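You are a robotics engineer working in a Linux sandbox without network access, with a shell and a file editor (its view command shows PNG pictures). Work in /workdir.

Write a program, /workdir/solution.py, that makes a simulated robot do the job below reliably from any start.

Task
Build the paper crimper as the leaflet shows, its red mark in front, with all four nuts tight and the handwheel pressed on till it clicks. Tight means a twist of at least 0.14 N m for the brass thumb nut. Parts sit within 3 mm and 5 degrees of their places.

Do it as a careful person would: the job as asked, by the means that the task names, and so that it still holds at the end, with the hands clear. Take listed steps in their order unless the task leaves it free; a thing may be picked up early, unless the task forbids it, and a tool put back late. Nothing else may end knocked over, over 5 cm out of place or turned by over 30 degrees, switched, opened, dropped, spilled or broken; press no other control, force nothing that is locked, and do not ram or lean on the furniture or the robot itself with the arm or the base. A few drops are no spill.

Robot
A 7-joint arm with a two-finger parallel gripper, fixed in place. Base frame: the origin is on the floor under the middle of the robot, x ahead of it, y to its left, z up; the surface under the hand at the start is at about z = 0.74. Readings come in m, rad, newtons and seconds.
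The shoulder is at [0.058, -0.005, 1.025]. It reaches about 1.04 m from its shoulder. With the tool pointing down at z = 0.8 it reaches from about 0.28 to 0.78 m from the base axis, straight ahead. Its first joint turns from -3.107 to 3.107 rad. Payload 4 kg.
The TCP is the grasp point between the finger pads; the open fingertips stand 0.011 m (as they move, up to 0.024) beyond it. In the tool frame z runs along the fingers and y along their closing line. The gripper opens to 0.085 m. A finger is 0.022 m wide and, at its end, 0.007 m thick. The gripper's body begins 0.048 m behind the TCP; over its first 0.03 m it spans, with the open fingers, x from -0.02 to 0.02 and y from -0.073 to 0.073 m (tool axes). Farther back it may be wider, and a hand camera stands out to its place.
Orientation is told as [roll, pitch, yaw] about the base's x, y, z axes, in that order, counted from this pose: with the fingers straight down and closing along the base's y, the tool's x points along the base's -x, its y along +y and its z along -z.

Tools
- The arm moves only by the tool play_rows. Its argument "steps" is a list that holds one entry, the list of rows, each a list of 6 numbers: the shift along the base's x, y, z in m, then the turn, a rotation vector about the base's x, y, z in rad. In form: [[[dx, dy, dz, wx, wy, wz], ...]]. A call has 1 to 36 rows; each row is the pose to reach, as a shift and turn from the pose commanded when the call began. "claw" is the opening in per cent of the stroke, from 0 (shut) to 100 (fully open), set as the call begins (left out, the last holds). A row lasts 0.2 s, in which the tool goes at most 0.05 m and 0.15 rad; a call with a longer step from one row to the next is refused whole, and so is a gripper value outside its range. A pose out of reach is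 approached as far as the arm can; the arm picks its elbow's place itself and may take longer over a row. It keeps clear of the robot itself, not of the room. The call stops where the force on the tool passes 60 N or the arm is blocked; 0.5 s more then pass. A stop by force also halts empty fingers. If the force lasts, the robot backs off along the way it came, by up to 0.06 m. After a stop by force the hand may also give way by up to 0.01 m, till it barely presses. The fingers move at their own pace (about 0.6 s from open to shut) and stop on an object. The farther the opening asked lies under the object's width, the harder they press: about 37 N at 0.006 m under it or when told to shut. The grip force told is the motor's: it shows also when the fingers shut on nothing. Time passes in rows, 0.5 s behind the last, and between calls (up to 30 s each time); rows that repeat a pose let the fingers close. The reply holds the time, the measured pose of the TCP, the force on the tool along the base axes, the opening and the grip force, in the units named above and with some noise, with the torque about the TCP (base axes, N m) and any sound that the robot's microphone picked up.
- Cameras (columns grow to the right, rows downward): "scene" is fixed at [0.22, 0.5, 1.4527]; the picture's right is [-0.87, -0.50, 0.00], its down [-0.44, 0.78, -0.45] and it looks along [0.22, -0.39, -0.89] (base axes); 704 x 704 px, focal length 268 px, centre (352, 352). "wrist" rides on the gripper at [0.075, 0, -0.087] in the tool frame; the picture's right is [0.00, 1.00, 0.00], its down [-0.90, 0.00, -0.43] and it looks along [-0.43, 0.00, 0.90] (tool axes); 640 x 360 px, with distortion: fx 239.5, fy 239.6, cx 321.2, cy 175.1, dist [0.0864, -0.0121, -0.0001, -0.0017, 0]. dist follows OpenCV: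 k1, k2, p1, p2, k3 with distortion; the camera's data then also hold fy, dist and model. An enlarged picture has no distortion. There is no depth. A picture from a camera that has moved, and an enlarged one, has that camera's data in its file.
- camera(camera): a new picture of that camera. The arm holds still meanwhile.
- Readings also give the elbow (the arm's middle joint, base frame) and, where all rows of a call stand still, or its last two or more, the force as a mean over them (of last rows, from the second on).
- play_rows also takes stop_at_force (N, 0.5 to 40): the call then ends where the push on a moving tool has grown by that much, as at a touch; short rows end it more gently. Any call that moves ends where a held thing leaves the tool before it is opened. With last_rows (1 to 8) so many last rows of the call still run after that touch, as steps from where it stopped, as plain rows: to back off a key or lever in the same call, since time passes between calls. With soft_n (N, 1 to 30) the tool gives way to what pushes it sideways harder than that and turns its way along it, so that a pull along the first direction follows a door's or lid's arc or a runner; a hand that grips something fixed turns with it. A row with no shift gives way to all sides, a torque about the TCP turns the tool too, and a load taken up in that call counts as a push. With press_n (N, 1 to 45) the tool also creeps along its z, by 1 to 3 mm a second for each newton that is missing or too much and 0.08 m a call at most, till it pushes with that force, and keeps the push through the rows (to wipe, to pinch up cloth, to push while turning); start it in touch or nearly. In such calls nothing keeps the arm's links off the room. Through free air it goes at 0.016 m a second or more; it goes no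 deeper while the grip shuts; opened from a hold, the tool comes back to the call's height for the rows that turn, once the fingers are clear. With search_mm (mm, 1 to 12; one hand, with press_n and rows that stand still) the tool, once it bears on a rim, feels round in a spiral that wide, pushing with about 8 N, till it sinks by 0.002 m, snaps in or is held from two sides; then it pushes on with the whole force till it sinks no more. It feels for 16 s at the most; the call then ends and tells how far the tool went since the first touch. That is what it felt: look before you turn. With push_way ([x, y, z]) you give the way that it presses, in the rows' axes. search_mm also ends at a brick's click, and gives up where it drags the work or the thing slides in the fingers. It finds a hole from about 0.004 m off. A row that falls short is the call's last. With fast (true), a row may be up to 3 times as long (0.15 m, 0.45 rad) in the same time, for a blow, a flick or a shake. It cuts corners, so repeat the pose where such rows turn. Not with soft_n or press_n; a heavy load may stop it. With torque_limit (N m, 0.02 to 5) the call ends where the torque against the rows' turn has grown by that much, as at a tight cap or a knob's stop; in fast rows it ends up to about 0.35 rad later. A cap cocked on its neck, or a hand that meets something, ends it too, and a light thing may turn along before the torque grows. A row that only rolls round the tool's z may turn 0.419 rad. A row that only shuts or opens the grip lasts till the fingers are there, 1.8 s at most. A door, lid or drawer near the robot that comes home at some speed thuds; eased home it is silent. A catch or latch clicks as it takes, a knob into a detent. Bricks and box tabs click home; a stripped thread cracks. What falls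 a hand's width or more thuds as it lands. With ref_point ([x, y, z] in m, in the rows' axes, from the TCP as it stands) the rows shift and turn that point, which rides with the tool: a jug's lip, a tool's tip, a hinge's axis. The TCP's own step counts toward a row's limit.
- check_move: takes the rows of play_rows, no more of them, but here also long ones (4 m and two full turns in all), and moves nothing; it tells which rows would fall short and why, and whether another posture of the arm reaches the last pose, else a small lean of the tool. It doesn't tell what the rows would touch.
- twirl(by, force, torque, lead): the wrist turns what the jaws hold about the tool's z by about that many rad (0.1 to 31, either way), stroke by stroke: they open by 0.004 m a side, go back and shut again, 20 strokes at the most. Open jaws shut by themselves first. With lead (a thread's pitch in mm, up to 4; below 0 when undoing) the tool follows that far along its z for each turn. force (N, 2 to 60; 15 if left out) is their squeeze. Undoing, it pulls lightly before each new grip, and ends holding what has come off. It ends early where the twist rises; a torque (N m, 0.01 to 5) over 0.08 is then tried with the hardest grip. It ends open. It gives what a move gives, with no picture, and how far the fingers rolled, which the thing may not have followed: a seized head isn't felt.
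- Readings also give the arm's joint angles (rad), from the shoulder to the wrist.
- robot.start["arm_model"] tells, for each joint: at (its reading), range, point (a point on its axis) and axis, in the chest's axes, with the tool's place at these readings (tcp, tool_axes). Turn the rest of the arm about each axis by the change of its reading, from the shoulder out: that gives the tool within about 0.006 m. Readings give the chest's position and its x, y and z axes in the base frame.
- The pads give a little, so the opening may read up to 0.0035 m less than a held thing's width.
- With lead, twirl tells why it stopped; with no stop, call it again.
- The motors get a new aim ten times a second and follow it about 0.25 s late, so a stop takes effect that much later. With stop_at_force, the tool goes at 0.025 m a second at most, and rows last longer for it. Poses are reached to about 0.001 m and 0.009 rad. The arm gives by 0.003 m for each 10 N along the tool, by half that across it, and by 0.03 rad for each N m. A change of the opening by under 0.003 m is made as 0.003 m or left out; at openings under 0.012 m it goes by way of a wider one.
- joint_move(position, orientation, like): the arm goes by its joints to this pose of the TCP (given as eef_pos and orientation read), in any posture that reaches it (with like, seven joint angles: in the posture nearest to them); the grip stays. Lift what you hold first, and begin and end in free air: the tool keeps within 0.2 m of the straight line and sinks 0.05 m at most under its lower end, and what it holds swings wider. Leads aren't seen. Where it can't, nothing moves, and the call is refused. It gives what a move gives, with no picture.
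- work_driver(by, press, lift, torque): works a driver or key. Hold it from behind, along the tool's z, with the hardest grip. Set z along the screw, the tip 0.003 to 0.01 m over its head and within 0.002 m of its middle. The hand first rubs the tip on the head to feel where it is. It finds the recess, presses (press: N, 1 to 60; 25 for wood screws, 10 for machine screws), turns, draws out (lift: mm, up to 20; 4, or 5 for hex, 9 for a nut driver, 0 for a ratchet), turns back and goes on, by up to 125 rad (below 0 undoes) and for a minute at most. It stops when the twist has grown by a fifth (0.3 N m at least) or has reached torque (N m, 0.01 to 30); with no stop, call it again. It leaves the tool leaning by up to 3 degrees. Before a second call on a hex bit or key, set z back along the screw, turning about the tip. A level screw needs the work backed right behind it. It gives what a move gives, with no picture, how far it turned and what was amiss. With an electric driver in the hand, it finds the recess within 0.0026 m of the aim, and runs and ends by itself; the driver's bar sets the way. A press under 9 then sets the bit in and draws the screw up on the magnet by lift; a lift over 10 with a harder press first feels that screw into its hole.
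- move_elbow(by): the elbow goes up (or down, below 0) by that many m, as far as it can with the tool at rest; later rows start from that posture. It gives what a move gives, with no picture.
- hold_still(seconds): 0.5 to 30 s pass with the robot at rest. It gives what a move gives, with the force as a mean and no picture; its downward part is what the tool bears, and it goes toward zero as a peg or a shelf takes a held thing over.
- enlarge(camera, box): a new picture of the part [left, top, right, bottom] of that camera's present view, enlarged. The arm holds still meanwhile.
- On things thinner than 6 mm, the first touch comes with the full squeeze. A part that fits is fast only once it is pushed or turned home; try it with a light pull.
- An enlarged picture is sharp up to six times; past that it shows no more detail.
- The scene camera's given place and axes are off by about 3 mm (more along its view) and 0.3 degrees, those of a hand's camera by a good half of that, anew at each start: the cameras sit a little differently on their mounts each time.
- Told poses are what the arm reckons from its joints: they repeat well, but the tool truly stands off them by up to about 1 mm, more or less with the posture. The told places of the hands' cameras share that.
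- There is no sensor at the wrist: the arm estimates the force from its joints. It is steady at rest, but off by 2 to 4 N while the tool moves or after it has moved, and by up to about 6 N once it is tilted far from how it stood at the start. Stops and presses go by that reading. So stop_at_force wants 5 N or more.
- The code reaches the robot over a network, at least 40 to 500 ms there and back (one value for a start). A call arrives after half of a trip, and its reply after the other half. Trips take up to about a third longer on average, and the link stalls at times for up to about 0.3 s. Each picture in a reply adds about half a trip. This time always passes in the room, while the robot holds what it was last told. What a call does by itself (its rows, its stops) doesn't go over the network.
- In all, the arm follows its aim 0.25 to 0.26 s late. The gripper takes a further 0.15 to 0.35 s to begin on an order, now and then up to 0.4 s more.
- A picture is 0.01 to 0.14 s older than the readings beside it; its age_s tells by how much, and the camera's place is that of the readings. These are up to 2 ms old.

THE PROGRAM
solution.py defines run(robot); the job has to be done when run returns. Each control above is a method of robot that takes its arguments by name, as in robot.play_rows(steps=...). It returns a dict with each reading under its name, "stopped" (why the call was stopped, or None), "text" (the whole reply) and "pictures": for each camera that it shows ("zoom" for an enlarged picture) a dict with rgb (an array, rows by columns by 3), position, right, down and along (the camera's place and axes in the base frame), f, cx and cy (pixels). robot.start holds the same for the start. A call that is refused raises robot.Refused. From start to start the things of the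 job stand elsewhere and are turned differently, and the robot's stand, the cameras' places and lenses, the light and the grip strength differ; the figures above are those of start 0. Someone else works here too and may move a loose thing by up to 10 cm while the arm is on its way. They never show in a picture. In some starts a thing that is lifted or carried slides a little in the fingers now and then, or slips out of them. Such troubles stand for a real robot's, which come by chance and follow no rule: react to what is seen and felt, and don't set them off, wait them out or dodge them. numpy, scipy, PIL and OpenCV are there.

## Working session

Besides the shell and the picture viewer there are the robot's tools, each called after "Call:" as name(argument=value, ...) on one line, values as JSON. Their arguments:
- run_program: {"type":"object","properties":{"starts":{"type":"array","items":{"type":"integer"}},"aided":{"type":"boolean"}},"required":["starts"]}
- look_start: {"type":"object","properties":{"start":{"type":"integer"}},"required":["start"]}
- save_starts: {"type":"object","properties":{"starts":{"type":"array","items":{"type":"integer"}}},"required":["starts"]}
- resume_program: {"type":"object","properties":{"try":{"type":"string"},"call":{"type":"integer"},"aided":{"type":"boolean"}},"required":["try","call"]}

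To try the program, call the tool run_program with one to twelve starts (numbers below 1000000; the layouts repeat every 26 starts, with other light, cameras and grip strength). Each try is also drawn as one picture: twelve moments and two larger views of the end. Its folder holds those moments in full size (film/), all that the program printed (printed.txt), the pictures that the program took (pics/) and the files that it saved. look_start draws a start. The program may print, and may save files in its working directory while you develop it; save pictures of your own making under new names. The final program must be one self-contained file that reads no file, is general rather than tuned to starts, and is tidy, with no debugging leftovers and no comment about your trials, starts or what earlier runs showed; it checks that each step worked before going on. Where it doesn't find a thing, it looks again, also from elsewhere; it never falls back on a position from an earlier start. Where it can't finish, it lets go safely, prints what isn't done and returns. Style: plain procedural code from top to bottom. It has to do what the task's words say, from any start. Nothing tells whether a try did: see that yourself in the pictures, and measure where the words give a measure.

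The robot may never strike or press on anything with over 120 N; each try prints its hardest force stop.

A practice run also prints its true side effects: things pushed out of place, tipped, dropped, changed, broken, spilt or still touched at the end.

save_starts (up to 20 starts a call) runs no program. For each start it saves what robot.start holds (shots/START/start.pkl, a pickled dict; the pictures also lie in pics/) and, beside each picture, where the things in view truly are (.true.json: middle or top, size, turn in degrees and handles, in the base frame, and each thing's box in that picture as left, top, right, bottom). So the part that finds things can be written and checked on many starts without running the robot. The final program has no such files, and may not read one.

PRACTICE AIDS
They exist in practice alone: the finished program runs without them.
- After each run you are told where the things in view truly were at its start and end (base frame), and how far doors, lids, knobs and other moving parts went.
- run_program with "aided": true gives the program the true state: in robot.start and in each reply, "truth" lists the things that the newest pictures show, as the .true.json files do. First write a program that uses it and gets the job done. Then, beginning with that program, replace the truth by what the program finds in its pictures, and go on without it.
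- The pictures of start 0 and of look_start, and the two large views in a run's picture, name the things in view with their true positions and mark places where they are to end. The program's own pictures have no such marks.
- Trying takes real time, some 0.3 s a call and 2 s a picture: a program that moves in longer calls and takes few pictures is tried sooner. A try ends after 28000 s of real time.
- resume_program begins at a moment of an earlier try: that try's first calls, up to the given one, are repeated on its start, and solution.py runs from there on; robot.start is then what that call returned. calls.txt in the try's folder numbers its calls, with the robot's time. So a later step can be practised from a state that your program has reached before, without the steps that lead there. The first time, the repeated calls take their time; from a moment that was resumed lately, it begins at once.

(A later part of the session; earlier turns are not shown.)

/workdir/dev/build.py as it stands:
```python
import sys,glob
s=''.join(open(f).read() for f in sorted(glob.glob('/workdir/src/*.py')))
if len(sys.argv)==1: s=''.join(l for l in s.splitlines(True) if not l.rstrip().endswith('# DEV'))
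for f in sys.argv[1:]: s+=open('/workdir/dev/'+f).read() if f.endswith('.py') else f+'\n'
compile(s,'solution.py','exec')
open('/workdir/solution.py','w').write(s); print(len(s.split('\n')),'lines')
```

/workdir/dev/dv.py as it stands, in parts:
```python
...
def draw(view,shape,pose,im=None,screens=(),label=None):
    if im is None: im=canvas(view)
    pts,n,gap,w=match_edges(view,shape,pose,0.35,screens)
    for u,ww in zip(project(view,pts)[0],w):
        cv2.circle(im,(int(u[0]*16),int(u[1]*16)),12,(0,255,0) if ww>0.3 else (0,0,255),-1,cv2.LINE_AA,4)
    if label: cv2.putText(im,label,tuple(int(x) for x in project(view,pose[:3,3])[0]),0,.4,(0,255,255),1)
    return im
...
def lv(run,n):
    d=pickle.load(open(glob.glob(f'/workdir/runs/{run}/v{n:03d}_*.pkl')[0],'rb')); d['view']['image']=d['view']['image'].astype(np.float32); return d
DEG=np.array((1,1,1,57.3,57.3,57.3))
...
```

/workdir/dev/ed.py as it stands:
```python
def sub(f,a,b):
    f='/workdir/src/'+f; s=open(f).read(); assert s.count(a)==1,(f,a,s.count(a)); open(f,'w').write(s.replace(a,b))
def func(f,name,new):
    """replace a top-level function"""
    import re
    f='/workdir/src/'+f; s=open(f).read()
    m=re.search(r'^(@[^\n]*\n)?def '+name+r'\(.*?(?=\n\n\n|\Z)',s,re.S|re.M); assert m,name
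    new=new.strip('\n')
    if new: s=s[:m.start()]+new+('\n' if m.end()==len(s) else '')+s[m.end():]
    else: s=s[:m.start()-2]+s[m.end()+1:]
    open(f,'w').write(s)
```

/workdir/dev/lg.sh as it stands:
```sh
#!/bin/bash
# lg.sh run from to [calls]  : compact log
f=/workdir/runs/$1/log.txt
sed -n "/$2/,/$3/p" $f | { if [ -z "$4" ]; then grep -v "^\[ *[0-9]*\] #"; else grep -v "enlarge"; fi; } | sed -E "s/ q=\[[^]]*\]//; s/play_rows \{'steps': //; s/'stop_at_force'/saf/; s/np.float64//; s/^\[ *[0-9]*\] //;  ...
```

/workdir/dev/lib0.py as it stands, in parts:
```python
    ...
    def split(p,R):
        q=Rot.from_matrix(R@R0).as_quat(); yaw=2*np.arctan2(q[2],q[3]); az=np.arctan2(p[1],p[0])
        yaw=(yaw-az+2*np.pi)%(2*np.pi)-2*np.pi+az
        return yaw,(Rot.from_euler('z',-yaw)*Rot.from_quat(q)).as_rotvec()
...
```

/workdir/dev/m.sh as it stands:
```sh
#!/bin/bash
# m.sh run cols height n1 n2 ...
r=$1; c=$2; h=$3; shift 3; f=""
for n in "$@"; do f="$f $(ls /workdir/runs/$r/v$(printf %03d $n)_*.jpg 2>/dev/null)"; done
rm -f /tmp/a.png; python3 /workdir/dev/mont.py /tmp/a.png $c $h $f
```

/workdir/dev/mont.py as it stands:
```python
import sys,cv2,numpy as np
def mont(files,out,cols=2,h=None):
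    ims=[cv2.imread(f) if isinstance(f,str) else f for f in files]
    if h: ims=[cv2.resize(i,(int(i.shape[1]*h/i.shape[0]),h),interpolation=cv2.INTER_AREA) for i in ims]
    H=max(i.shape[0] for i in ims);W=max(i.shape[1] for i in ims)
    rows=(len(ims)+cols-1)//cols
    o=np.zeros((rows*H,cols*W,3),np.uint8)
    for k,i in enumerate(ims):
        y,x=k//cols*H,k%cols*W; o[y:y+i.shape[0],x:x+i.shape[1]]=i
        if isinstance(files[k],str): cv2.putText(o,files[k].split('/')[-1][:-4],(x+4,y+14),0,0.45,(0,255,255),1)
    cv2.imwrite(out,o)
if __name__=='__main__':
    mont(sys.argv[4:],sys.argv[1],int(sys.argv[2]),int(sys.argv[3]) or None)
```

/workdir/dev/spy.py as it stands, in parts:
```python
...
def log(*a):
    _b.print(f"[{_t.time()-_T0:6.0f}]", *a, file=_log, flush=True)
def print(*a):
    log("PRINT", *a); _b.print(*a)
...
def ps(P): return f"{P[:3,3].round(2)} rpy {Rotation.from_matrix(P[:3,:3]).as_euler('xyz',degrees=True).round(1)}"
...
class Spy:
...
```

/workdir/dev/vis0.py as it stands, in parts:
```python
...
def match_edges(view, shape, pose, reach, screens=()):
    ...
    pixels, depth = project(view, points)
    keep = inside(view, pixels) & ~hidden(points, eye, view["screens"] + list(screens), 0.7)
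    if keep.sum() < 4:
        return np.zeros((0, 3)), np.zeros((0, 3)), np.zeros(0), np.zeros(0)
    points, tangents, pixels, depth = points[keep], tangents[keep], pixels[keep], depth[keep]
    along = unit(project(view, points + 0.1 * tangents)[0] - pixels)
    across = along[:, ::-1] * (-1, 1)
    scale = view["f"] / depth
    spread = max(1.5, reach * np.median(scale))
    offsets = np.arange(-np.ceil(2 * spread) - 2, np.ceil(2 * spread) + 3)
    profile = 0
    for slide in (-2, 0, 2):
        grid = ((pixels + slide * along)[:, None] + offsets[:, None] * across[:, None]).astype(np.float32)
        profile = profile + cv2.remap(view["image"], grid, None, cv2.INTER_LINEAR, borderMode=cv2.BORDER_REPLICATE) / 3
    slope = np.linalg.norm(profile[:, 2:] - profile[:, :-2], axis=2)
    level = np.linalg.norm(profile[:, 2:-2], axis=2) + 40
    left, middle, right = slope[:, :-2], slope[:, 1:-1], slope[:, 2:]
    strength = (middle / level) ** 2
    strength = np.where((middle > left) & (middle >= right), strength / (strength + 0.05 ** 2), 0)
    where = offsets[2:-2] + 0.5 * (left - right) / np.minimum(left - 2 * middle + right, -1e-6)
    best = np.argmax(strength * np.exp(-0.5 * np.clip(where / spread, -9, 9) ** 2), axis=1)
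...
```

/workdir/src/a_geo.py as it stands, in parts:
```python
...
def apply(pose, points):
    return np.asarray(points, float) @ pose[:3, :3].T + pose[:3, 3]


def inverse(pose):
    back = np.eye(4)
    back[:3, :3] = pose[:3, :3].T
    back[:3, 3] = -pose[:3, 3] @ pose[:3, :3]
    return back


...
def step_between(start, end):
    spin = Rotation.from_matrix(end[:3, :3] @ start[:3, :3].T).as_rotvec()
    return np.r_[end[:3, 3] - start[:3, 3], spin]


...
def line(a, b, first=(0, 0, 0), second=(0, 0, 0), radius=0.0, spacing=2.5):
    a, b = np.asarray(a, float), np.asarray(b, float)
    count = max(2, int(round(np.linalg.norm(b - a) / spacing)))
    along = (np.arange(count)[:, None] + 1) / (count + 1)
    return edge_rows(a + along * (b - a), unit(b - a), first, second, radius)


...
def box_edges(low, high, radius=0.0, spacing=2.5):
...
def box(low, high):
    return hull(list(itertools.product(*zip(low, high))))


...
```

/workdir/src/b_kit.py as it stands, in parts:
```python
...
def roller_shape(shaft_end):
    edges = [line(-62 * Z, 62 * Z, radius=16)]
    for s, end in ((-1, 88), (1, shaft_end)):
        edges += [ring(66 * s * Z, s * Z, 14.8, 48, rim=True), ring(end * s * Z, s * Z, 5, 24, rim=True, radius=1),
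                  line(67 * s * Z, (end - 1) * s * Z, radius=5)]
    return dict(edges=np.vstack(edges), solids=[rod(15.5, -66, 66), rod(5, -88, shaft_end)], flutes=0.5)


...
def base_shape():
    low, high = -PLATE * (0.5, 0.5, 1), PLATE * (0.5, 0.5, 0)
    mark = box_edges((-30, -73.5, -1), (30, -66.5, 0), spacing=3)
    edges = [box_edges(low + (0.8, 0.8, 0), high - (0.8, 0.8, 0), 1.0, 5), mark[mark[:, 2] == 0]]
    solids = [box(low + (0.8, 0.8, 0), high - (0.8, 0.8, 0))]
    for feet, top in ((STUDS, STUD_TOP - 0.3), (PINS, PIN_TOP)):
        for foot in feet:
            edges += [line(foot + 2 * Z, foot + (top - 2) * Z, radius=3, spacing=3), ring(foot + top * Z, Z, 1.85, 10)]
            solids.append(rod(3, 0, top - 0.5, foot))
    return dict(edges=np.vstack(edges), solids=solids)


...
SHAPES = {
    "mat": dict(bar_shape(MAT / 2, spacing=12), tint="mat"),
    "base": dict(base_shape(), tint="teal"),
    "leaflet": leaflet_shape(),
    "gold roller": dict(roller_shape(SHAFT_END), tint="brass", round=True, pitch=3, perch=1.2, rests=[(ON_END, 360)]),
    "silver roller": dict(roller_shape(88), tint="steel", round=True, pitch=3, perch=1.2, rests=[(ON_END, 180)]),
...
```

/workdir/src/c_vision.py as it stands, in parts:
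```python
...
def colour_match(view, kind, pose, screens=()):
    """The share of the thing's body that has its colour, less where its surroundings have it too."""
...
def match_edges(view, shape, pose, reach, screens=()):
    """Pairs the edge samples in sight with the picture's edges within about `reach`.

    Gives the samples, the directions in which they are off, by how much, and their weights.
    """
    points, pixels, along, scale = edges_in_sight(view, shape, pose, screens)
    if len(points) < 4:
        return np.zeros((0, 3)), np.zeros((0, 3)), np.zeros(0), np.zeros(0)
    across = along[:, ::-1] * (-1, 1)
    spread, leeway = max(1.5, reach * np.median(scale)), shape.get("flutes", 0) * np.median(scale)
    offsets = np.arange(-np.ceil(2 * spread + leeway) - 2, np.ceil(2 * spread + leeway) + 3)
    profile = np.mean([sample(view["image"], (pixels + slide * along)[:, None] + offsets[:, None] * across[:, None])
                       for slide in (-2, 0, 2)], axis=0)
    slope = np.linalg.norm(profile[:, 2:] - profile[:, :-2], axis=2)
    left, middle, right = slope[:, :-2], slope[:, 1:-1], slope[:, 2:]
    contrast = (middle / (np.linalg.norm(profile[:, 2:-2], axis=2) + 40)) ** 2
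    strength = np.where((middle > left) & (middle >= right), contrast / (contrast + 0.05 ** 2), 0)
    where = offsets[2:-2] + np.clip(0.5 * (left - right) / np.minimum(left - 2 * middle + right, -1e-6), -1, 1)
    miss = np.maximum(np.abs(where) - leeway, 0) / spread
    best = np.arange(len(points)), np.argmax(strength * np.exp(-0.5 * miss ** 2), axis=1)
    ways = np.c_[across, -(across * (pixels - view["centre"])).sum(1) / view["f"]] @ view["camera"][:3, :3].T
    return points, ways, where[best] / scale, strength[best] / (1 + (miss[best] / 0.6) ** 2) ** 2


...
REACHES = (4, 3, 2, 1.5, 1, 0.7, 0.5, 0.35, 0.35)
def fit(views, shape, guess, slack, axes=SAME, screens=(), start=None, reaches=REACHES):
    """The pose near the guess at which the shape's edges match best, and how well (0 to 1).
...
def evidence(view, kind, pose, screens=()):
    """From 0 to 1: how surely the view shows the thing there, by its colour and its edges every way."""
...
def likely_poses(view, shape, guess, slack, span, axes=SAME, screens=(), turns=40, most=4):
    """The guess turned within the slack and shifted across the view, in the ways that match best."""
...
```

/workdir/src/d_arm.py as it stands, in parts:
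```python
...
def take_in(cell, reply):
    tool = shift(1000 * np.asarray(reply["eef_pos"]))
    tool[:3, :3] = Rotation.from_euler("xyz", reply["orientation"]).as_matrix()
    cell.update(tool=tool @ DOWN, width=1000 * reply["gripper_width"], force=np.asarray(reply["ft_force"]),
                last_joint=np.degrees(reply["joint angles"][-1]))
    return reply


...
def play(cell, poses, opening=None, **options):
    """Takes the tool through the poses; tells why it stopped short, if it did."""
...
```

```bash
cd /workdir && for s in 0 1 3 6; do echo "-- $s"; dev/lg.sh 009_start$s "base" "Traceback" | grep -E "^(base|=====|left|lined|v... base)" | sed -E 's/ rpy \[-?0\. -?0\. / /; s/change.*//' | tr '\n' ' ' | sed 's/=====/\n/g' | cut -c1-330; echo; done; dev/m.sh 009_start1 3 358 3 4 5 34 35 39; cp /tmp/a.png /tmp/b.png
```

```text
-- 0
base [509.9 336.38 761.42] 145.4] corr [-0.97 -0.47 -0.47] rpy [0. 0. 0.1] 
 lower left block v004 base [509.58 336.24 761.37] 145.4] 0.64  lined up [0.11 -0.06 87.85] 0.3] left -0.24 [-1.4 -1.3 3.7] 
 lower right block v009 base [509.55 336.05 761.21] 145.5] 0.56  lined up [0.44 -0.23 87.15] rpy [-0.3 0.1 -0.3] left -0.24 [-2.1 -0.6 3.3] 
 silver roller v014 base [509.62 336.39 761.42] 145.4] 0.73  v016 base [509.45 336.44 761.19] 145.4] 0.74  lined up [-22.88 0.09 -0.57] rpy [-0.1 -0.3 0. ] left 0.98 [-1.2 0.8 -0.8] 
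 front feed table v021 base [509.49 336.43 761.17] 145.4] 0.72  v023 base [509.46 336.47 761.11] 145.4] 0.61  lined up [-1.06 0.1 12.91] rpy [-0.1 -0.1 -0.3] left 0.00 [-0.8 -0.7 3.7] 
 rear feed table v028 base [509.39 336.43 761.16] 145.4] 0.66  v030 base [509.28 336.31 761.24] 145.4] 0.56  lined up [0.49 -0.26 13.21] rpy [0.2 -0.1 -0. ] left -0.18 [-0.7 -1.8 4.2] 
 upper left block v035 base [509.6 336.07 761.07] 145.4] 0.50  lined up [-0.33 0.47 56.09] rpy [-0.1 0.4 -0.2] left 0.09 [-0.7 -0.2 4.7] 
 upper right block v040 base [509.07 336.32 761.29] 145.4] 0.41  lined up [0.16 -0. 55.68] rpy [0.1 0.3 -0.1] left -0.12 [-0.7 -1.4 4.9] 
 gold roller v047 base [509.45 336.18 761.38] 145.5] 0.59  v049 base [509.58 336.17 761.45] 145.5] 0.57  lined up [-22.35 -0.17 -0.38] rpy [0.2 0.1 -0.1] left 1.14 [-0.3 -0.6 -1.5] 
 left cap v054 base [510.6 335.71 761.74] 145.5] 0.75  lined up [-0.72 0.75 23.19] rpy [0.4 0.1 0.1] left 6.92 [-2.7 -0.6 1. ] v056 base [510.55 335.66 761.89] 145.5] 0.85  lined up [-0.24 0.02 24.18] rpy [0.1 -0.6 0.1] left -1.42 [-1.3 0.7 -1.5] 
 right cap v061 base [509.74 336.31 761.91] 145.5] 0.45  lined up [0.15 0.27 24.25] rpy [0.3 -0.2 0.2] left -0.75 [-1.6 -0.9 3. ] 

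-- 1
base [425.98 453.58 761.43] -42.8] corr [0.41 0.12 -0.39] rpy [0.2 0. -0.1] 
 lower left block v004 base [425.39 453.33 761.73] -42.6] 0.63  lined up [0.04 -0.31 87.44] rpy [-0.2 -0.2 0. ] left -0.26 [-0.6 -1.8 4.1] 
 lower right block v009 base [425.67 453.55 761.67] -42.9] 0.61  lined up [0.09 0.18 87.5 ] rpy [-0.3 0. -0. ] left -0.30 [0.1 -2.5 4.6] 
 silver roller v014 base [425.85 453.73 761.82] -42.8] 0.76  v016 base [425.93 453.73 761.87] -42.8] 0.75  lined up [-23. -0.41 0.08] rpy [0.3 0.2 0.2] left 1.09 [1. -0.8 -0.9] 
 front feed table v021 base [425.64 453.53 761.87] -42.8] 0.59  v023 base [425.74 453.53 761.76] -42.9] 0.53  lined up [-0.43 -0.34 13.46] rpy [-0.2 0. -0.1] left -0.34 [-0.7 -1.1 3.3] 
 rear feed table v028 base [425.78 453.68 761.83] -42.9] 0.68  v030 base [426.12 453.85 761.85] -42.9] 0.61  lined up [0.07 0.1 13.75] rpy [0.2 0.2 -0.2] left -0.25 [-0.4 -1.4 3.3] 
 upper left block v035 base [425.98 454.31 761.98] -42.9] 0.58  lined up [0.14 -0.06 55.21] rpy [-0.1 -0.2 0.1] left 38.70 [0.4 -2.1 -0.7] v037 base [425.91 454.32 762.08] -42.9] 0.62  lined up [-0.66 -0.46 56.06] rpy [0.1 -0.4 0. ] left 38.55 [-0.8 -0.9 0. ] v039 base [425.96 454.53 762.02] -42.9] 0.65  lined up [0.55 -0.69 55.

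-- 3
base [346.67 465.63 762.37] -44.9] corr [-0.4 2.58 -0.6 ] rpy [-0. -0. 0.] 
 lower left block v004 base [346.72 465.7 762.33] -44.8] 0.67  lined up [0.21 -0.58 87.59] rpy [-0.4 0.1 -0.1] left 72.09 [-1.3 -0.5 1. ] v006 base [346.5 465.81 762.45] -44.8] 0.65  lined up [-0.63 0.51 86.99] rpy [0.1 0. -0. ] left -0.20 [-1.7 -1. 3.5] 
 lower right block v011 base [346.43 465.4 762.32] -45.] 0.70  lined up [0.51 -0.16 88.33] rpy [-0.1 0. 0.1] left 0.72 [-1. -1.4 1.2] 
 silver roller v016 base [346.46 465.6 762.28] -44.9] 0.76  v018 base [346.4 465.74 762.29] -45.] 0.78  lined up [-22.24 -0.39 -0.11] rpy [0.3 -0. -0.3] left 3.44 [0.5 -2.2 -2.1] v020 base [346.42 465.63 762.32] -45.] 0.78  lined up [-22.41 -0.08 -0.25] rpy [-0.1 -0.1 0.1] left 3.61 [-1.1 -0.7 -1.6] v022 base [346.44 465.59 762.

-- 6
base [452.68 359.22 761.08] -45.] corr [-0.65 -1.24 -3.17] rpy [-0.1 -0. 0.2] 
 lower left block v004 base [452.66 359.2 761.54] -44.9] 0.58  lined up [-0.24 -0.25 87.83] rpy [-0.1 -0.3 -0. ] left -0.16 [0. 0. 4.] 
 lower right block v009 base [452.63 359.04 761.46] -45.] 0.49  lined up [0.73 -0.55 87.55] rpy [0. -0.2 -0.3] left -0.34 [0.2 0. 3.5] 
 silver roller v014 base [452.5 359.16 761.52] -45.] 0.67  v016 base [452.46 359.15 761.64] -44.9] 0.65  lined up [-22.84 0.31 0.38] rpy [0.3 0.1 0. ] left 2.64 [0.7 0.2 -0.9] v018 base [452.43 359.15 761.74] -44.9] 0.61  lined up [-22.74 1.05 0.23] rpy [-0.1 0. 0. ] left 2.04 [0.2 0. -1.5] v020 base [452.48 359.3 761.79] -44.9]
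 front feed table v025 base [452.54 358.67 761.81] -44.9] 0.50  v027 base [452.39 358.62 761.8 ] -44.9] 0.47  lined up [0.37 -0. 13.87] rpy [-0.1 -0.2 -0.4] left -0.43 [-2.4 3.2 0. ] 
 rear feed table v032 base [453.42 358.9 761.81] -44.9] 0.39  v034 base [453.33 359.26 761.85] -45.] 0.45  lined up [-0.42 0.27 12.97] rpy [-0.1 0.2 -0. ] left 10.66 [0.4 -0.3 -1.9] v036 base [453.46 359.4 761.85] -44.9] 0.45  lined up [-0.04 -0.06 12.65] rpy [0.1 -0.2 -0. ] left -0.44 [-1.6 0.5 1. ] 
 upper left block v041 base [453.12 360. 761.83] -45.1] 0.49  lined up [-0.03 -0.29 55.97] rpy [0.3 0.2 0.4] left 52.17 [1.3 0.6 -1. ] v043 base [453.26 359.97 762.01] -45.1] 0.50  lined up [-0.51 0.01 56.07] rpy [-0.1 0. -0. ] left 52.37 [0.1 0.7 0.4] v045 base [453.28 360.08 762.06] -45.1] 0.51  lined up [0.46 -0.27 55.57] rpy
```

View /tmp/b.png

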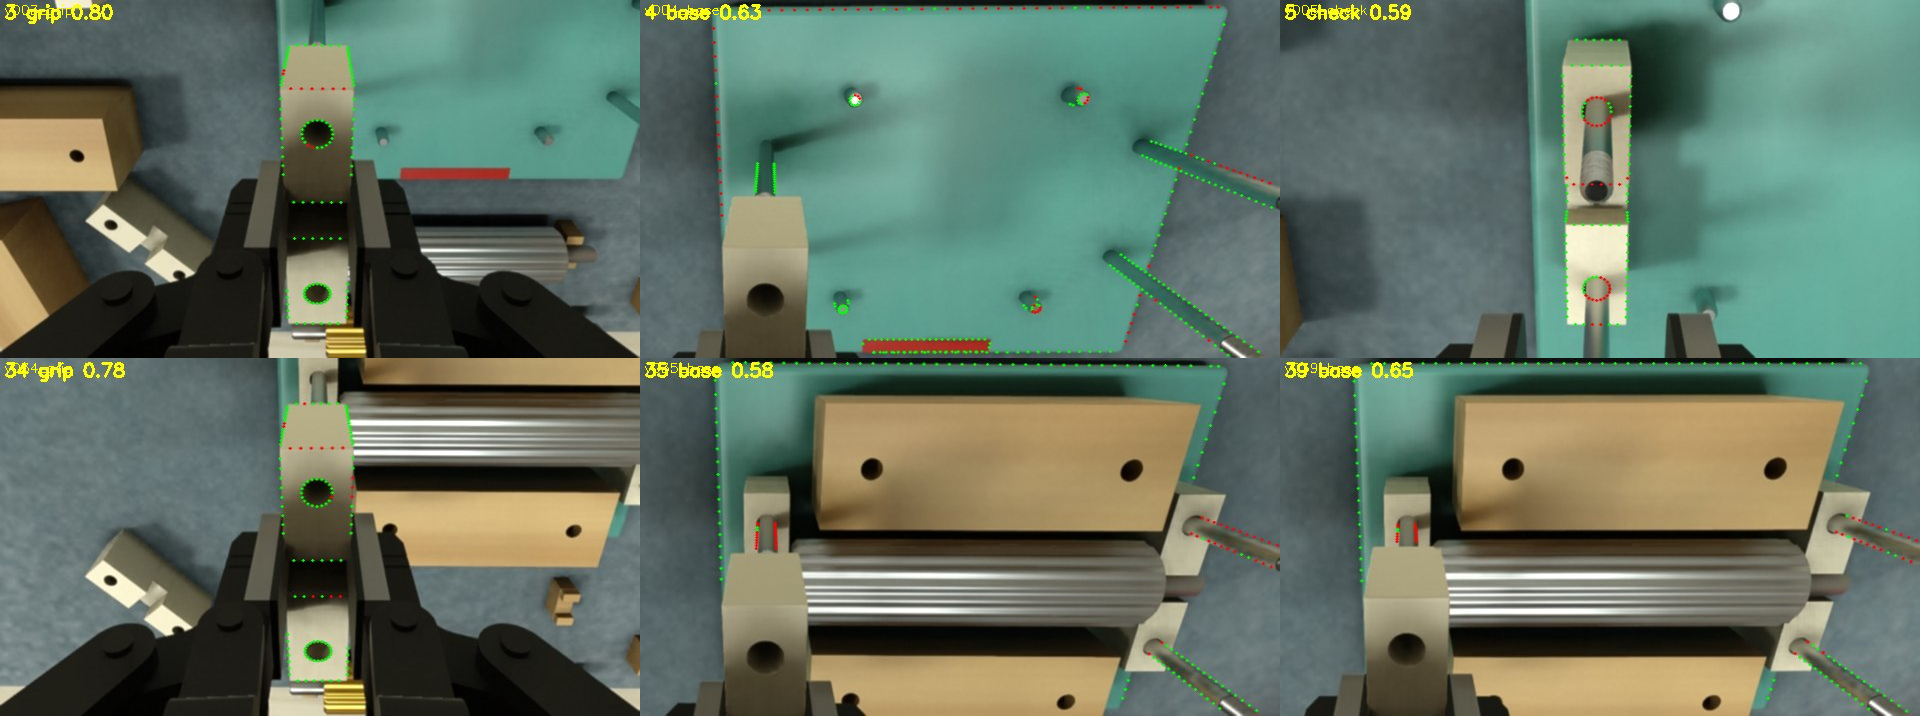

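```bash
cd /workdir && cat > /tmp/t14.py <<'EOF'
exec(open('dev/dv.py').read())
B=SHAPES['base']; E=B['edges']
posts=dict(edges=E[E[:,2]>1],solids=B['solids'])
rows=[]
for run in ('009_start0','009_start1','009_start3','009_start6'):
    for f in sorted(glob.glob(f'runs/{run}/v*_base.pkl'))[:6]:
        d=lv(run,int(f.split('/')[-1][1:4])); v=d['view']; p=d['items'][0][1]
        q,m=fit([v],posts,p,(.7,.7,.5,.01,.01,.2),screens=d['screens'],reaches=REACHES[3:])
        pts,ways,gaps,w=match_edges(v,B,q,1.2,d['screens'])
        loc=apply(inverse(q),pts); eye=apply(inverse(q),v['camera'][:3,3]); wl=ways@q[:3,:3]
        out=''
        for ax,half in ((0,95),(1,75)):
            for s in(-1,1):
                for name,mz in(('top',loc[:,2]>-3),('bot',loc[:,2]<-11)):
                    m_=(np.abs(s*loc[:,ax]-half)<2.2)&mz&(np.abs(loc[:,1-ax])<(70,90)[ax])&(np.abs(loc[:,2])<15)
                    if m_.sum()>8:
                        ang=np.degrees(np.arctan2(half-s*eye[ax],eye[2]))
                        rows.append((name,ax,ang,np.median((gaps*np.sign(s*wl[:,ax]))[m_]),w[m_].mean()))
        print(run,f[-13:-9],(step_between(p,q)*DEG)[[0,1,2,5]],round(m,2))
for r in sorted(rows): print(r[0],r[1],*(f'{x:.2f}' for x in r[2:]),end=' | ')
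EOF
python3 /tmp/t14.py
```

```text
009_start0 v004 [0.04 0.   0.33 0.02] 0.77
009_start0 v009 [ 0.02 -0.02  0.28  0.  ] 0.68
009_start0 v014 [-0.08 -0.02 -0.   -0.  ] 0.79
009_start0 v016 [-0.03 -0.    0.05  0.  ] 0.78
009_start0 v021 [-0.13 -0.11  0.01  0.01] 0.8
009_start0 v023 [-0.15 -0.2   0.17 -0.02] 0.66
009_start1 v004 [ 0.11  0.05  0.22 -0.08] 0.76
009_start1 v009 [0.04 0.06 0.17 0.04] 0.77
009_start1 v014 [0.02 0.05 0.04 0.02] 0.6
009_start1 v016 [ 0.06 -0.01  0.1   0.01] 0.71
009_start1 v021 [ 0.33  0.06 -0.04  0.03] 0.7
009_start1 v023 [ 0.25  0.21  0.05 -0.03] 0.65
009_start3 v004 [ 0.1  -0.05  0.13 -0.05] 0.69
009_start3 v006 [ 0.11 -0.12  0.12 -0.04] 0.68
009_start3 v011 [-0.02  0.04  0.1   0.03] 0.76
009_start3 v016 [0.01 0.05 0.02 0.04] 0.59
009_start3 v018 [0.01 0.04 0.05 0.01] 0.67
009_start3 v020 [0.01 0.02 0.06 0.01] 0.66
009_start6 v004 [ 0.05  0.03  0.17 -0.03] 0.66
009_start6 v009 [-0.16 -0.01 -0.17 -0.02] 0.65
009_start6 v014 [-0.12  0.07 -0.08 -0.  ] 0.74
009_start6 v016 [-0.05  0.04 -0.06 -0.03] 0.69
009_start6 v018 [-0.11  0.11 -0.07 -0.04] 0.67
009_start6 v020 [-0.08  0.09 -0.06 -0.03] 0.68
bot 1 -0.75 1.00 0.13 | bot 1 -0.41 0.95 0.21 | bot 1 -0.29 1.02 0.11 | bot 1 -0.08 0.96 0.22 | bot 1 -0.07 0.90 0.22 | bot 1 0.12 0.89 0.23 | top 0 4.35 0.80 0.17 | top 0 4.54 0.78 0.21 | top 0 4.57 0.44 0.55 | top 0 4.66 0.48 0.48 | top 0 4.73 0.62 0.39 | top 0 4.73 0.58 0.38 | top 0 4.74 0.71 0.28 | top 0 4.96 0.76 0.26 | top 0 5.07 0.81 0.24 | top 0 5.10 0.75 0.17 | top 0 5.16 0.48 0.49 | top 0 5.22 0.68 0.30 | top 0 5.35 0.50 0.46 | top 0 6.11 0.76 0.27 | top 0 6.68 0.40 0.51 | top 0 6.70 0.50 0.41 | top 0 6.93 0.69 0.23 | top 0 6.99 0.81 0.21 | top 0 7.17 0.70 0.26 | top 0 36.32 -0.37 0.59 | top 0 36.48 -0.74 0.19 | top 0 36.53 -0.11 0.90 | top 0 36.56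 -0.08 0.79 | top 0 36.56 -0.39 0.60 | top 0 36.74 -0.50 0.47 | top 0 36.85 -0.35 0.60 | top 0 36.98 -0.26 0.66 | top 0 37.09 -0.36 0.58 | top 1 -0.41 -0.02 0.95 | top 1 -0.08 -0.08 0.95 | top 1 6.93 0.32 0.63 | top 1 7.41 0.35 0.63 | top 1 18.47 0.04 0.87 | top 1 18.54 0.13 0.84 | top 1 18.64 0.07 0.90 | top 1 18.71 -0.03 0.95 | top 1 18.74 -0.04 0.78 | top 1 19.07 -0.05 0.93 | top 1 19.19 0.05 0.87 | top 1 19.22 -0.04 0.94 | top 1 24.47 0.05 0.90 | top 1 24.56 -0.02 0.89 | top 1 24.63 0.03 0.91 | top 1 24.66 0.07 0.90 | top 1 24.73 -0.03 0.89 | top 1 24.84 -0.08 0.93 | top 1 24.88 -0.04 0.85 | top 1 25.04 -0.03 0.84 | top 1 25.10 -0.05 0.91 | top 1 25.18 -0.03 0.84 | top 1 25.20 -0.04 0.94 | top 1 25.35 -0.04 0.94 | top 1 25.45 -0.10 0.93 | top 1 25.60 -0.04 0.91 | top 1 25.73 -0.26 0.74 | top 1 26.25 -0.16 0.87 | top 1 32.97 -0.02 0.89 | top 1 33.02 -0.10 0.93 | top 1 33.14 -0.03 0.91 | top 1 33.17 -0.04 0.90 | top 1 33.25 -0.00 0.92 | top 1 33.48 -0.29 0.79 | top 1 33.52 -0.09 0.93 | top 1 33.59 -0.43 0.64 | top 1 33.70 -0.02 0.82 | top 1 35.63 -0.45 0.56 | top 1 36.03 -0.45 0.56 | 
```

```bash
cd /workdir && sed -n '148,153p' runs/009_start1/calls.txt | cut -c1-200; cat > dev/e6.py <<'EOF'
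def run(robot):
    robot=Spy(robot)
    cell=dict(robot=robot); take_in(cell,robot.start)
    log(ps(cell['tool']))
    play(cell,[cell['tool']]*2,press_n=10,search_mm=2)
    log(robot.last['text'])
    play(cell,[cell['tool']]*2)
EOF
python3 dev/build.py spy.py show.py e6.py
```

```text
148 334.2 s play_rows
149 335.7 s play_rows
150 338.1 s play_rows
151 340.4 s play_rows
152 342.9 s play_rows
153 343.4 s enlarge
1429 lines
```

Call:
resume_program(try="009_start1", call=151)

```text
start 1: the program ran to its end; ended at 362 s after 2 calls; force stops 0; side effects: crimper block0 is still touched; picture: runs/010_start1/film.png
truly, at the start (base frame, m): crimper base middle [0.426, 0.454, 0.798], turned -43.0 degrees; bearing block middle [0.334, 0.622, 0.764], turned 139.0 degrees; bearing block middle [0.274, 0.65, 0.764], turned -78.0 degrees; bearing block middle [0.153, 0.672, 0.764], turned -35.0 degrees; bearing block middle [0.227, 0.49, 0.764], turned 180.0 degrees; silver fluted roller middle [0.341, 0.362, 0.765], turned 47.0 degrees; gold fluted roller middle [0.303, 0.31, 0.765], turned 47.0 degrees; feed table middle [0.226, 0.58, 0.768], turned 137.0 degrees; paper guide peg middle [0.454, 0.291, 0.761], turned 92.0 degrees; bearing cap middle [0.441, 0.148, 0.751], turned 135.0 degrees; feed table middle [0.138, 0.509, 0.768], turned 60.0 degrees; paper guide peg middle [0.516, 0.114, 0.761], turned 50.0 degrees; bearing cap middle [0.591, 0.385, 0.752], turned 30.0 degrees; brass thumb nut middle [0.637, 0.313, 0.753], turned -43.0 degrees; brass thumb nut middle [0.673, 0.279, 0.753], turned -43.0 degrees; brass thumb nut middle [0.607, 0.272, 0.753], turned 61.0 degrees
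truly, at the end (base frame, m): crimper base middle [0.426, 0.454, 0.798], turned -43.0 degrees; bearing block middle [0.372, 0.505, 0.81], turned 137.0 degrees; bearing block middle [0.481, 0.403, 0.778], turned -43.0 degrees; bearing block middle [0.371, 0.505, 0.778], turned -43.0 degrees; bearing block middle [0.227, 0.49, 0.764], turned 180.0 degrees; silver fluted roller middle [0.426, 0.454, 0.788], turned 47.0 degrees; gold fluted roller middle [0.303, 0.31, 0.765], turned 47.0 degrees; feed table middle [0.457, 0.486, 0.782], turned 137.0 degrees; paper guide peg middle [0.454, 0.291, 0.761], turned 92.0 degrees; bearing cap middle [0.441, 0.148, 0.751], turned 135.0 degrees; feed table middle [0.396, 0.422, 0.782], turned 137.0 degrees; paper guide peg middle [0.516, 0.114, 0.761], turned 50.0 degrees; bearing cap middle [0.592, 0.385, 0.752], turned 30.0 degrees; brass thumb nut middle [0.637, 0.313, 0.753], turned -43.0 degrees; brass thumb nut middle [0.673, 0.279, 0.753], turned -43.0 degrees; brass thumb nut middle [0.607, 0.273, 0.753], turned 61.0 degrees
```

```bash
cd /workdir && cut -c1-500 runs/010_start1/log.txt
```

```text
[   403] [371.7 505.8 873.3] rpy [179.7  -0.5  47. ]
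[   483] #1 play_rows {'steps': '2 rows to [0. 0. 0. 0. 0. 0.]', 'press_n': 10, 'search_mm': 2} -> t=360.6 p=[371.8 505.  833.9] o=[  -0.1    0.4 -132.8] F=[0.0, 0.5, 5.8] M=[0.24, -0.1, 0.15] w=16.0 g=25.6 q=[1.068, 0.859, 0.106, 1.234, -0.093, 1.047, -0.129]  ['mean force: [-0.79, -3.32, 7.03]', 'the tool went since the first touch: [0.0005, -0.0006, -0.0002]']
[   483] clock: 360.6
eef_pos: [0.3718, 0.505, 0.8339]
orientation: [-0.002, 0.007, -2.318]
ft_force: [0.0, 0.5, 5.8]
mean force: [-0.79, -3.32, 7.03]
moment: [0.24, -0.1, 0.15]
gripper_width: 0.016
grasp_force: 25.6
joint angles: [1.068, 0.859, 0.106, 1.234, -0.093, 1.047, -0.129]
elbow: [0.218, 0.2769, 1.2989]
joints allow a turn about the tool's z of: [3.491, -3.84]
the tool went since the first touch: [0.0005, -0.0006, -0.0002]
chest position: [-0.0002, -0.0001, 1.0249]
chest axes: [[1.0, 0.0, 0.0001], [0.0, 1.0, 0.0001], [-0.0001, -0.0001, 1.0]]
[   488] #2 play_rows {'steps': '2 rows to [0. 0. 0. 0. 0. 0.]'} -> t=362.0 p=[371.7 504.9 833.9] o=[  -0.1    0.4 -132.7] F=[0.0, 0.5, 5.6] M=[0.23, -0.12, 0.16] w=16.0 g=25.7 q=[1.068, 0.859, 0.106, 1.234, -0.093, 1.047, -0.127]  ['mean force: [-0.04, 0.53, 5.65]']
```

```bash
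cd /workdir && python3 - <<'EOF'
exec(open('dev/ed.py').read())
sub('b_kit.py','''    edges = [box_edges(low + (0.8, 0.8, 0), high - (0.8, 0.8, 0), 1.0, 5), mark[mark[:, 2] == 0]]
    solids = [box(low + (0.8, 0.8, 0), high - (0.8, 0.8, 0))]''','''    edges = [box_edges(low, high, 3.3, 5), mark[mark[:, 2] == 0]]
    solids = [box(low + (1, 1, 0), high - (1, 1, 0.6))]''')
sub('c_vision.py','''    miss = np.maximum(np.abs(where) - leeway, 0) / spread
    best = np.arange(len(points)), np.argmax(strength * np.exp(-0.5 * miss ** 2), axis=1)
''','''    where -= np.clip(where, -leeway, leeway)
    best = np.arange(len(points)), np.argmax(strength * np.exp(-0.5 * (where / spread) ** 2), axis=1)
    gap, strength = where[best], strength[best]
''')
sub('c_vision.py','''    return points, ways, where[best] / scale, strength[best] / (1 + (miss[best] / 0.6) ** 2) ** 2''','''    return points, ways, gap / scale, strength / (1 + (gap / (0.6 * spread)) ** 2) ** 2''')
EOF
cat > /tmp/t13.py <<'EOF'
exec(open('dev/dv.py').read())
for run in ('009_start0','009_start1','009_start3','009_start6'):
  for f in sorted(glob.glob(f'runs/{run}/v*_grip.pkl')):
    d=lv(run,int(f.split('/')[-1][1:4])); v=d['view']; k,p=d['items'][0]
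    if 'roller' not in k: continue
    c=d['cell']; tool=c['tool']; guess=tool@c['held']['grip']; shape=SHAPES[k]
    pose,m=fit([v], shape, guess, (0.6, 0.2, 0.3, 0.3, 1, 0.3), tool, reaches=REACHES[4:])
    print(run,f[-13:-9],'was',apply(inverse(tool),p[:3,3]),'prior',c['held']['grip'][:3,3],'kept',apply(inverse(tool),pose[:3,3]),round(m,2),round(evidence(v,k,pose),2),round(colour_match(v,k,pose),2),end=' slid ')
    slack = (4, 0.2, 4, 0.3, 10, 0.3)
    for start in [guess] + likely_poses(v, shape, guess, slack, 10, tool, turns=24)[:2]:
        slid,m= fit([v], shape, guess, slack, tool, start=start, reaches=REACHES[1:])
        print(apply(inverse(tool),slid[:3,3])[::2],round(m,2),round(evidence(v,k,slid),2),end=' ')
    print()
EOF
python3 /tmp/t13.py
```

```text
009_start0 v013 was [ 0.4  -0.06 14.96] prior [-0.33  0.   15.4 ] kept [-0.14 -0.08 15.37] 0.74 0.72 0.75 slid [ 0.1  15.11] 0.78 0.74 [ 0.66 14.88] 0.77 0.74 [ 1.42 13.62] 0.73 0.59 
009_start0 v015 was [ 0.5  -0.14 14.72] prior [ 0.4  -0.06 14.96] kept [ 0.39 -0.09 14.96] 0.83 0.79 0.7 slid [ 0.47 14.78] 0.82 0.79 [ 1.02 12.93] 0.75 0.6 [ 2.74 12.36] 0.8 0.72 
009_start0 v046 was [ 0.75  0.04 16.4 ] prior [ 0.55  0.   15.82] kept [ 0.73  0.02 15.96] 0.87 0.81 1.0 slid [ 0.68 16.46] 0.89 0.84 [ 1.14 16.6 ] 0.85 0.74 [ 1.05 16.59] 0.85 0.76 
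009_start0 v048 was [ 0.75 -0.04 16.49] prior [ 0.75  0.04 16.4 ] kept [ 0.76  0.04 16.39] 0.87 0.83 1.0 slid [ 0.83 16.33] 0.87 0.83 [ 0.83 16.33] 0.87 0.83 [ 4.63 16.32] 0.9 0.85 
009_start1 v013 was [ 0.27  0.03 15.03] prior [ 0.16  0.   15.68] kept [ 0.16 -0.02 15.64] 0.79 0.61 0.6 slid [ 0.17 15.14] 0.79 0.63 [ 0.56 15.42] 0.78 0.59 [ 0.2  14.98] 0.78 0.6 
009_start1 v015 was [ 0.31 -0.01 14.73] prior [ 0.27  0.03 15.03] kept [ 0.27 -0.01 15.  ] 0.81 0.63 0.58 slid [ 0.44 14.64] 0.81 0.64 [ 0.44 14.64] 0.81 0.64 [ 3.81 14.49] 0.79 0.61 
009_start3 v015 was [-0.81 -0.01 12.39] prior [-0.58  0.   16.16] kept [-0.5  -0.01 16.04] 0.73 0.47 0.5 slid [-0.37 14.67] 0.75 0.52 [-0.82 13.42] 0.81 0.58 [-0.79 13.5 ] 0.81 0.57 
009_start3 v017 was [-0.87  0.05 12.44] prior [-0.81 -0.01 12.39] kept [-0.82 -0.03 12.38] 0.81 0.56 0.52 slid [-0.42 12.05] 0.81 0.57 [ 1.52 13.98] 0.79 0.53 [-0.26 12.27] 0.79 0.55 
009_start3 v019 was [-0.48  0.05 12.56] prior [-0.87  0.05 12.44] kept [-0.84  0.05 12.43] 0.81 0.55 0.53 slid [-0.34 12.19] 0.83 0.6 [ 1.33 13.67] 0.83 0.61 [ 1.32 13.75] 0.81 0.59 
009_start3 v021 was [-0.32  0.08 12.6 ] prior [-0.48  0.05 12.56] kept [-0.39  0.05 12.55] 0.82 0.57 0.53 slid [-0.02 12.33] 0.84 0.61 [-0.27 12.54] 0.83 0.55 [ 0.25 12.51] 0.82 0.6 
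009_start6 v013 was [-0.91  0.07 12.01] prior [ 0.44  0.   16.25] kept [ 0.25  0.06 16.15] 0.53 0.32 0.68 slid [-0.53 15.47] 0.83 0.79 [-0.58 15.25] 0.84 0.8 [-0.91 15.4 ] 0.84 0.79 
009_start6 v015 was [-0.73  0.06 12.3 ] prior [-0.91  0.07 12.01] kept [-0.88  0.09 12.05] 0.86 0.82 0.69 slid [-0.83 12.33] 0.86 0.82 [-0.83 12.33] 0.86 0.82 [-0.88 12.23] 0.86 0.82 
009_start6 v017 was [-0.71  0.04 12.61] prior [-0.73  0.06 12.3 ] kept [-0.74  0.08 12.33] 0.85 0.81 0.69 slid [-0.76 12.47] 0.85 0.81 [-0.76 12.47] 0.85 0.81 [-0.13 12.63] 0.8 0.7 
009_start6 v019 was [-0.75  0.05 12.81] prior [-0.71  0.04 12.61] kept [-0.74  0.06 12.61] 0.84 0.8 0.69 slid [-0.77 12.7 ] 0.85 0.81 [-0.77 12.7 ] 0.85 0.81 [ 0.85 12.2 ] 0.64 0.59 
```

```bash
cd /workdir && python3 - <<'EOF'
exec(open('dev/ed.py').read())
sub('b_kit.py','flutes=0.5)','core=15.5)')
sub('c_vision.py','''    spread, leeway = max(1.5, reach * np.median(scale)), shape.get("flutes", 0) * np.median(scale)
    offsets = np.arange(-np.ceil(2 * spread + leeway) - 2, np.ceil(2 * spread + leeway) + 3)
''','''    spread = max(1.5, reach * np.median(scale))
    flutes = np.linalg.norm(apply(inverse(pose), points)[:, :2], axis=1) - shape.get("core", np.inf)
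    leeway = (scale * np.maximum(flutes, 0))[:, None]
    offsets = np.arange(-np.ceil(2 * spread + leeway.max()) - 2, np.ceil(2 * spread + leeway.max()) + 3)
''')
sub('b_kit.py','edges = [line(-62 * Z, 62 * Z, radius=16)]','edges = [line(-62 * Z, 62 * Z, radius=16.2, spacing=4)]')
EOF
python3 /tmp/t13.py
cat > /tmp/t15.py <<'EOF'
exec(open('dev/dv.py').read())
ims=[]
for run,n in (('009_start0',48),('009_start3',15),('009_start6',13)):
    d=lv(run,n); v=d['view']; k,p=d['items'][0]; c=d['cell']; tool=c['tool']; guess=tool@c['held']['grip']
    ims.append(draw(v,SHAPES[k],guess))
cv2.imwrite('/tmp/a.png',np.hstack([cv2.resize(i[:,230:410],None,fx=2.5,fy=2.5,interpolation=cv2.INTER_CUBIC) for i in ims]))
EOF
python3 /tmp/t15.py
```

```text
009_start0 v013 was [ 0.4  -0.06 14.96] prior [-0.33  0.   15.4 ] kept [ 0.12 -0.02 15.36] 0.57 0.51 0.75 slid [ 0.19 16.12] 0.65 0.62 [ 0.19 16.1 ] 0.65 0.62 [ 0.91 15.06] 0.55 0.31 
009_start0 v015 was [ 0.5  -0.14 14.72] prior [ 0.4  -0.06 14.96] kept [ 0.36 -0.11 15.14] 0.61 0.49 0.7 slid [ 0.21 16.15] 0.73 0.69 [ 2.66 14.04] 0.72 0.63 [ 0.7  14.51] 0.62 0.31 
009_start0 v046 was [ 0.75  0.04 16.4 ] prior [ 0.55  0.   15.82] kept [ 0.58 -0.05 15.91] 0.59 0.49 0.99 slid [ 0.37 18.2 ] 0.75 0.73 [ 1.01 16.61] 0.63 0.54 [ 5.18 16.9 ] 0.75 0.72 
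009_start0 v048 was [ 0.75 -0.04 16.49] prior [ 0.75  0.04 16.4 ] kept [ 0.67 -0.02 16.53] 0.57 0.43 1.0 slid [ 0.41 18.16] 0.75 0.72 [ 0.41 18.16] 0.75 0.72 [ 4.29 17.24] 0.75 0.73 
009_start1 v013 was [ 0.27  0.03 15.03] prior [ 0.16  0.   15.68] kept [ 0.16  0.01 15.73] 0.68 0.49 0.6 slid [ 0.13 15.89] 0.68 0.5 [ 0.14 15.9 ] 0.66 0.48 [ 0.13 15.9 ] 0.68 0.5 
009_start1 v015 was [ 0.31 -0.01 14.73] prior [ 0.27  0.03 15.03] kept [ 0.19  0.05 15.15] 0.63 0.43 0.58 slid [ 0.12 15.86] 0.67 0.49 [ 0.12 15.86] 0.67 0.49 [ 3.55 15.5 ] 0.7 0.51 
009_start3 v015 was [-0.81 -0.01 12.39] prior [-0.58  0.   16.16] kept [-0.64 -0.04 16.14] 0.61 0.35 0.5 slid [-1.07 15.93] 0.63 0.41 [-1.42 14.48] 0.67 0.45 [-1.39 14.3 ] 0.68 0.45 
009_start3 v017 was [-0.87  0.05 12.44] prior [-0.81 -0.01 12.39] kept [-0.81  0.01 12.42] 0.66 0.44 0.52 slid [-0.91 12.73] 0.67 0.44 [ 1.25 14.79] 0.61 0.38 [-0.17 13.12] 0.63 0.35 
009_start3 v019 was [-0.48  0.05 12.56] prior [-0.87  0.05 12.44] kept [-0.57  0.08 12.49] 0.63 0.42 0.53 slid [-0.69 13.05] 0.65 0.43 [ 1.03 15.25] 0.68 0.45 [ 1.07 15.07] 0.67 0.44 
009_start3 v021 was [-0.32  0.08 12.6 ] prior [-0.48  0.05 12.56] kept [-0.49  0.06 12.6 ] 0.62 0.4 0.53 slid [ 0.07 13.08] 0.66 0.44 [-0.2  13.35] 0.68 0.42 [ 0.06 13.27] 0.67 0.44 
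009_start6 v013 was [-0.91  0.07 12.01] prior [ 0.44  0.   16.25] kept [ 0.72  0.02 16.32] 0.44 0.23 0.68 slid [-0.83 15.49] 0.74 0.68 [-0.83 15.48] 0.74 0.68 [-0.83 15.47] 0.74 0.68 
009_start6 v015 was [-0.73  0.06 12.3 ] prior [-0.91  0.07 12.01] kept [-0.89  0.08 12.08] 0.68 0.6 0.68 slid [-0.89 13.06] 0.7 0.63 [-0.89 13.1 ] 0.71 0.64 [-0.17 13.4 ] 0.66 0.54 
009_start6 v017 was [-0.71  0.04 12.61] prior [-0.73  0.06 12.3 ] kept [-0.51  0.08 12.4 ] 0.62 0.55 0.69 slid [-0.86 13.47] 0.72 0.67 [-0.86 13.47] 0.72 0.67 [-0.14 13.69] 0.68 0.56 
009_start6 v019 was [-0.75  0.05 12.81] prior [-0.71  0.04 12.61] kept [-0.6   0.09 12.73] 0.62 0.5 0.69 slid [-0.86 13.6 ] 0.73 0.66 [-0.86 13.6 ] 0.73 0.66 [ 0.9  13.35] 0.52 0.48 
```

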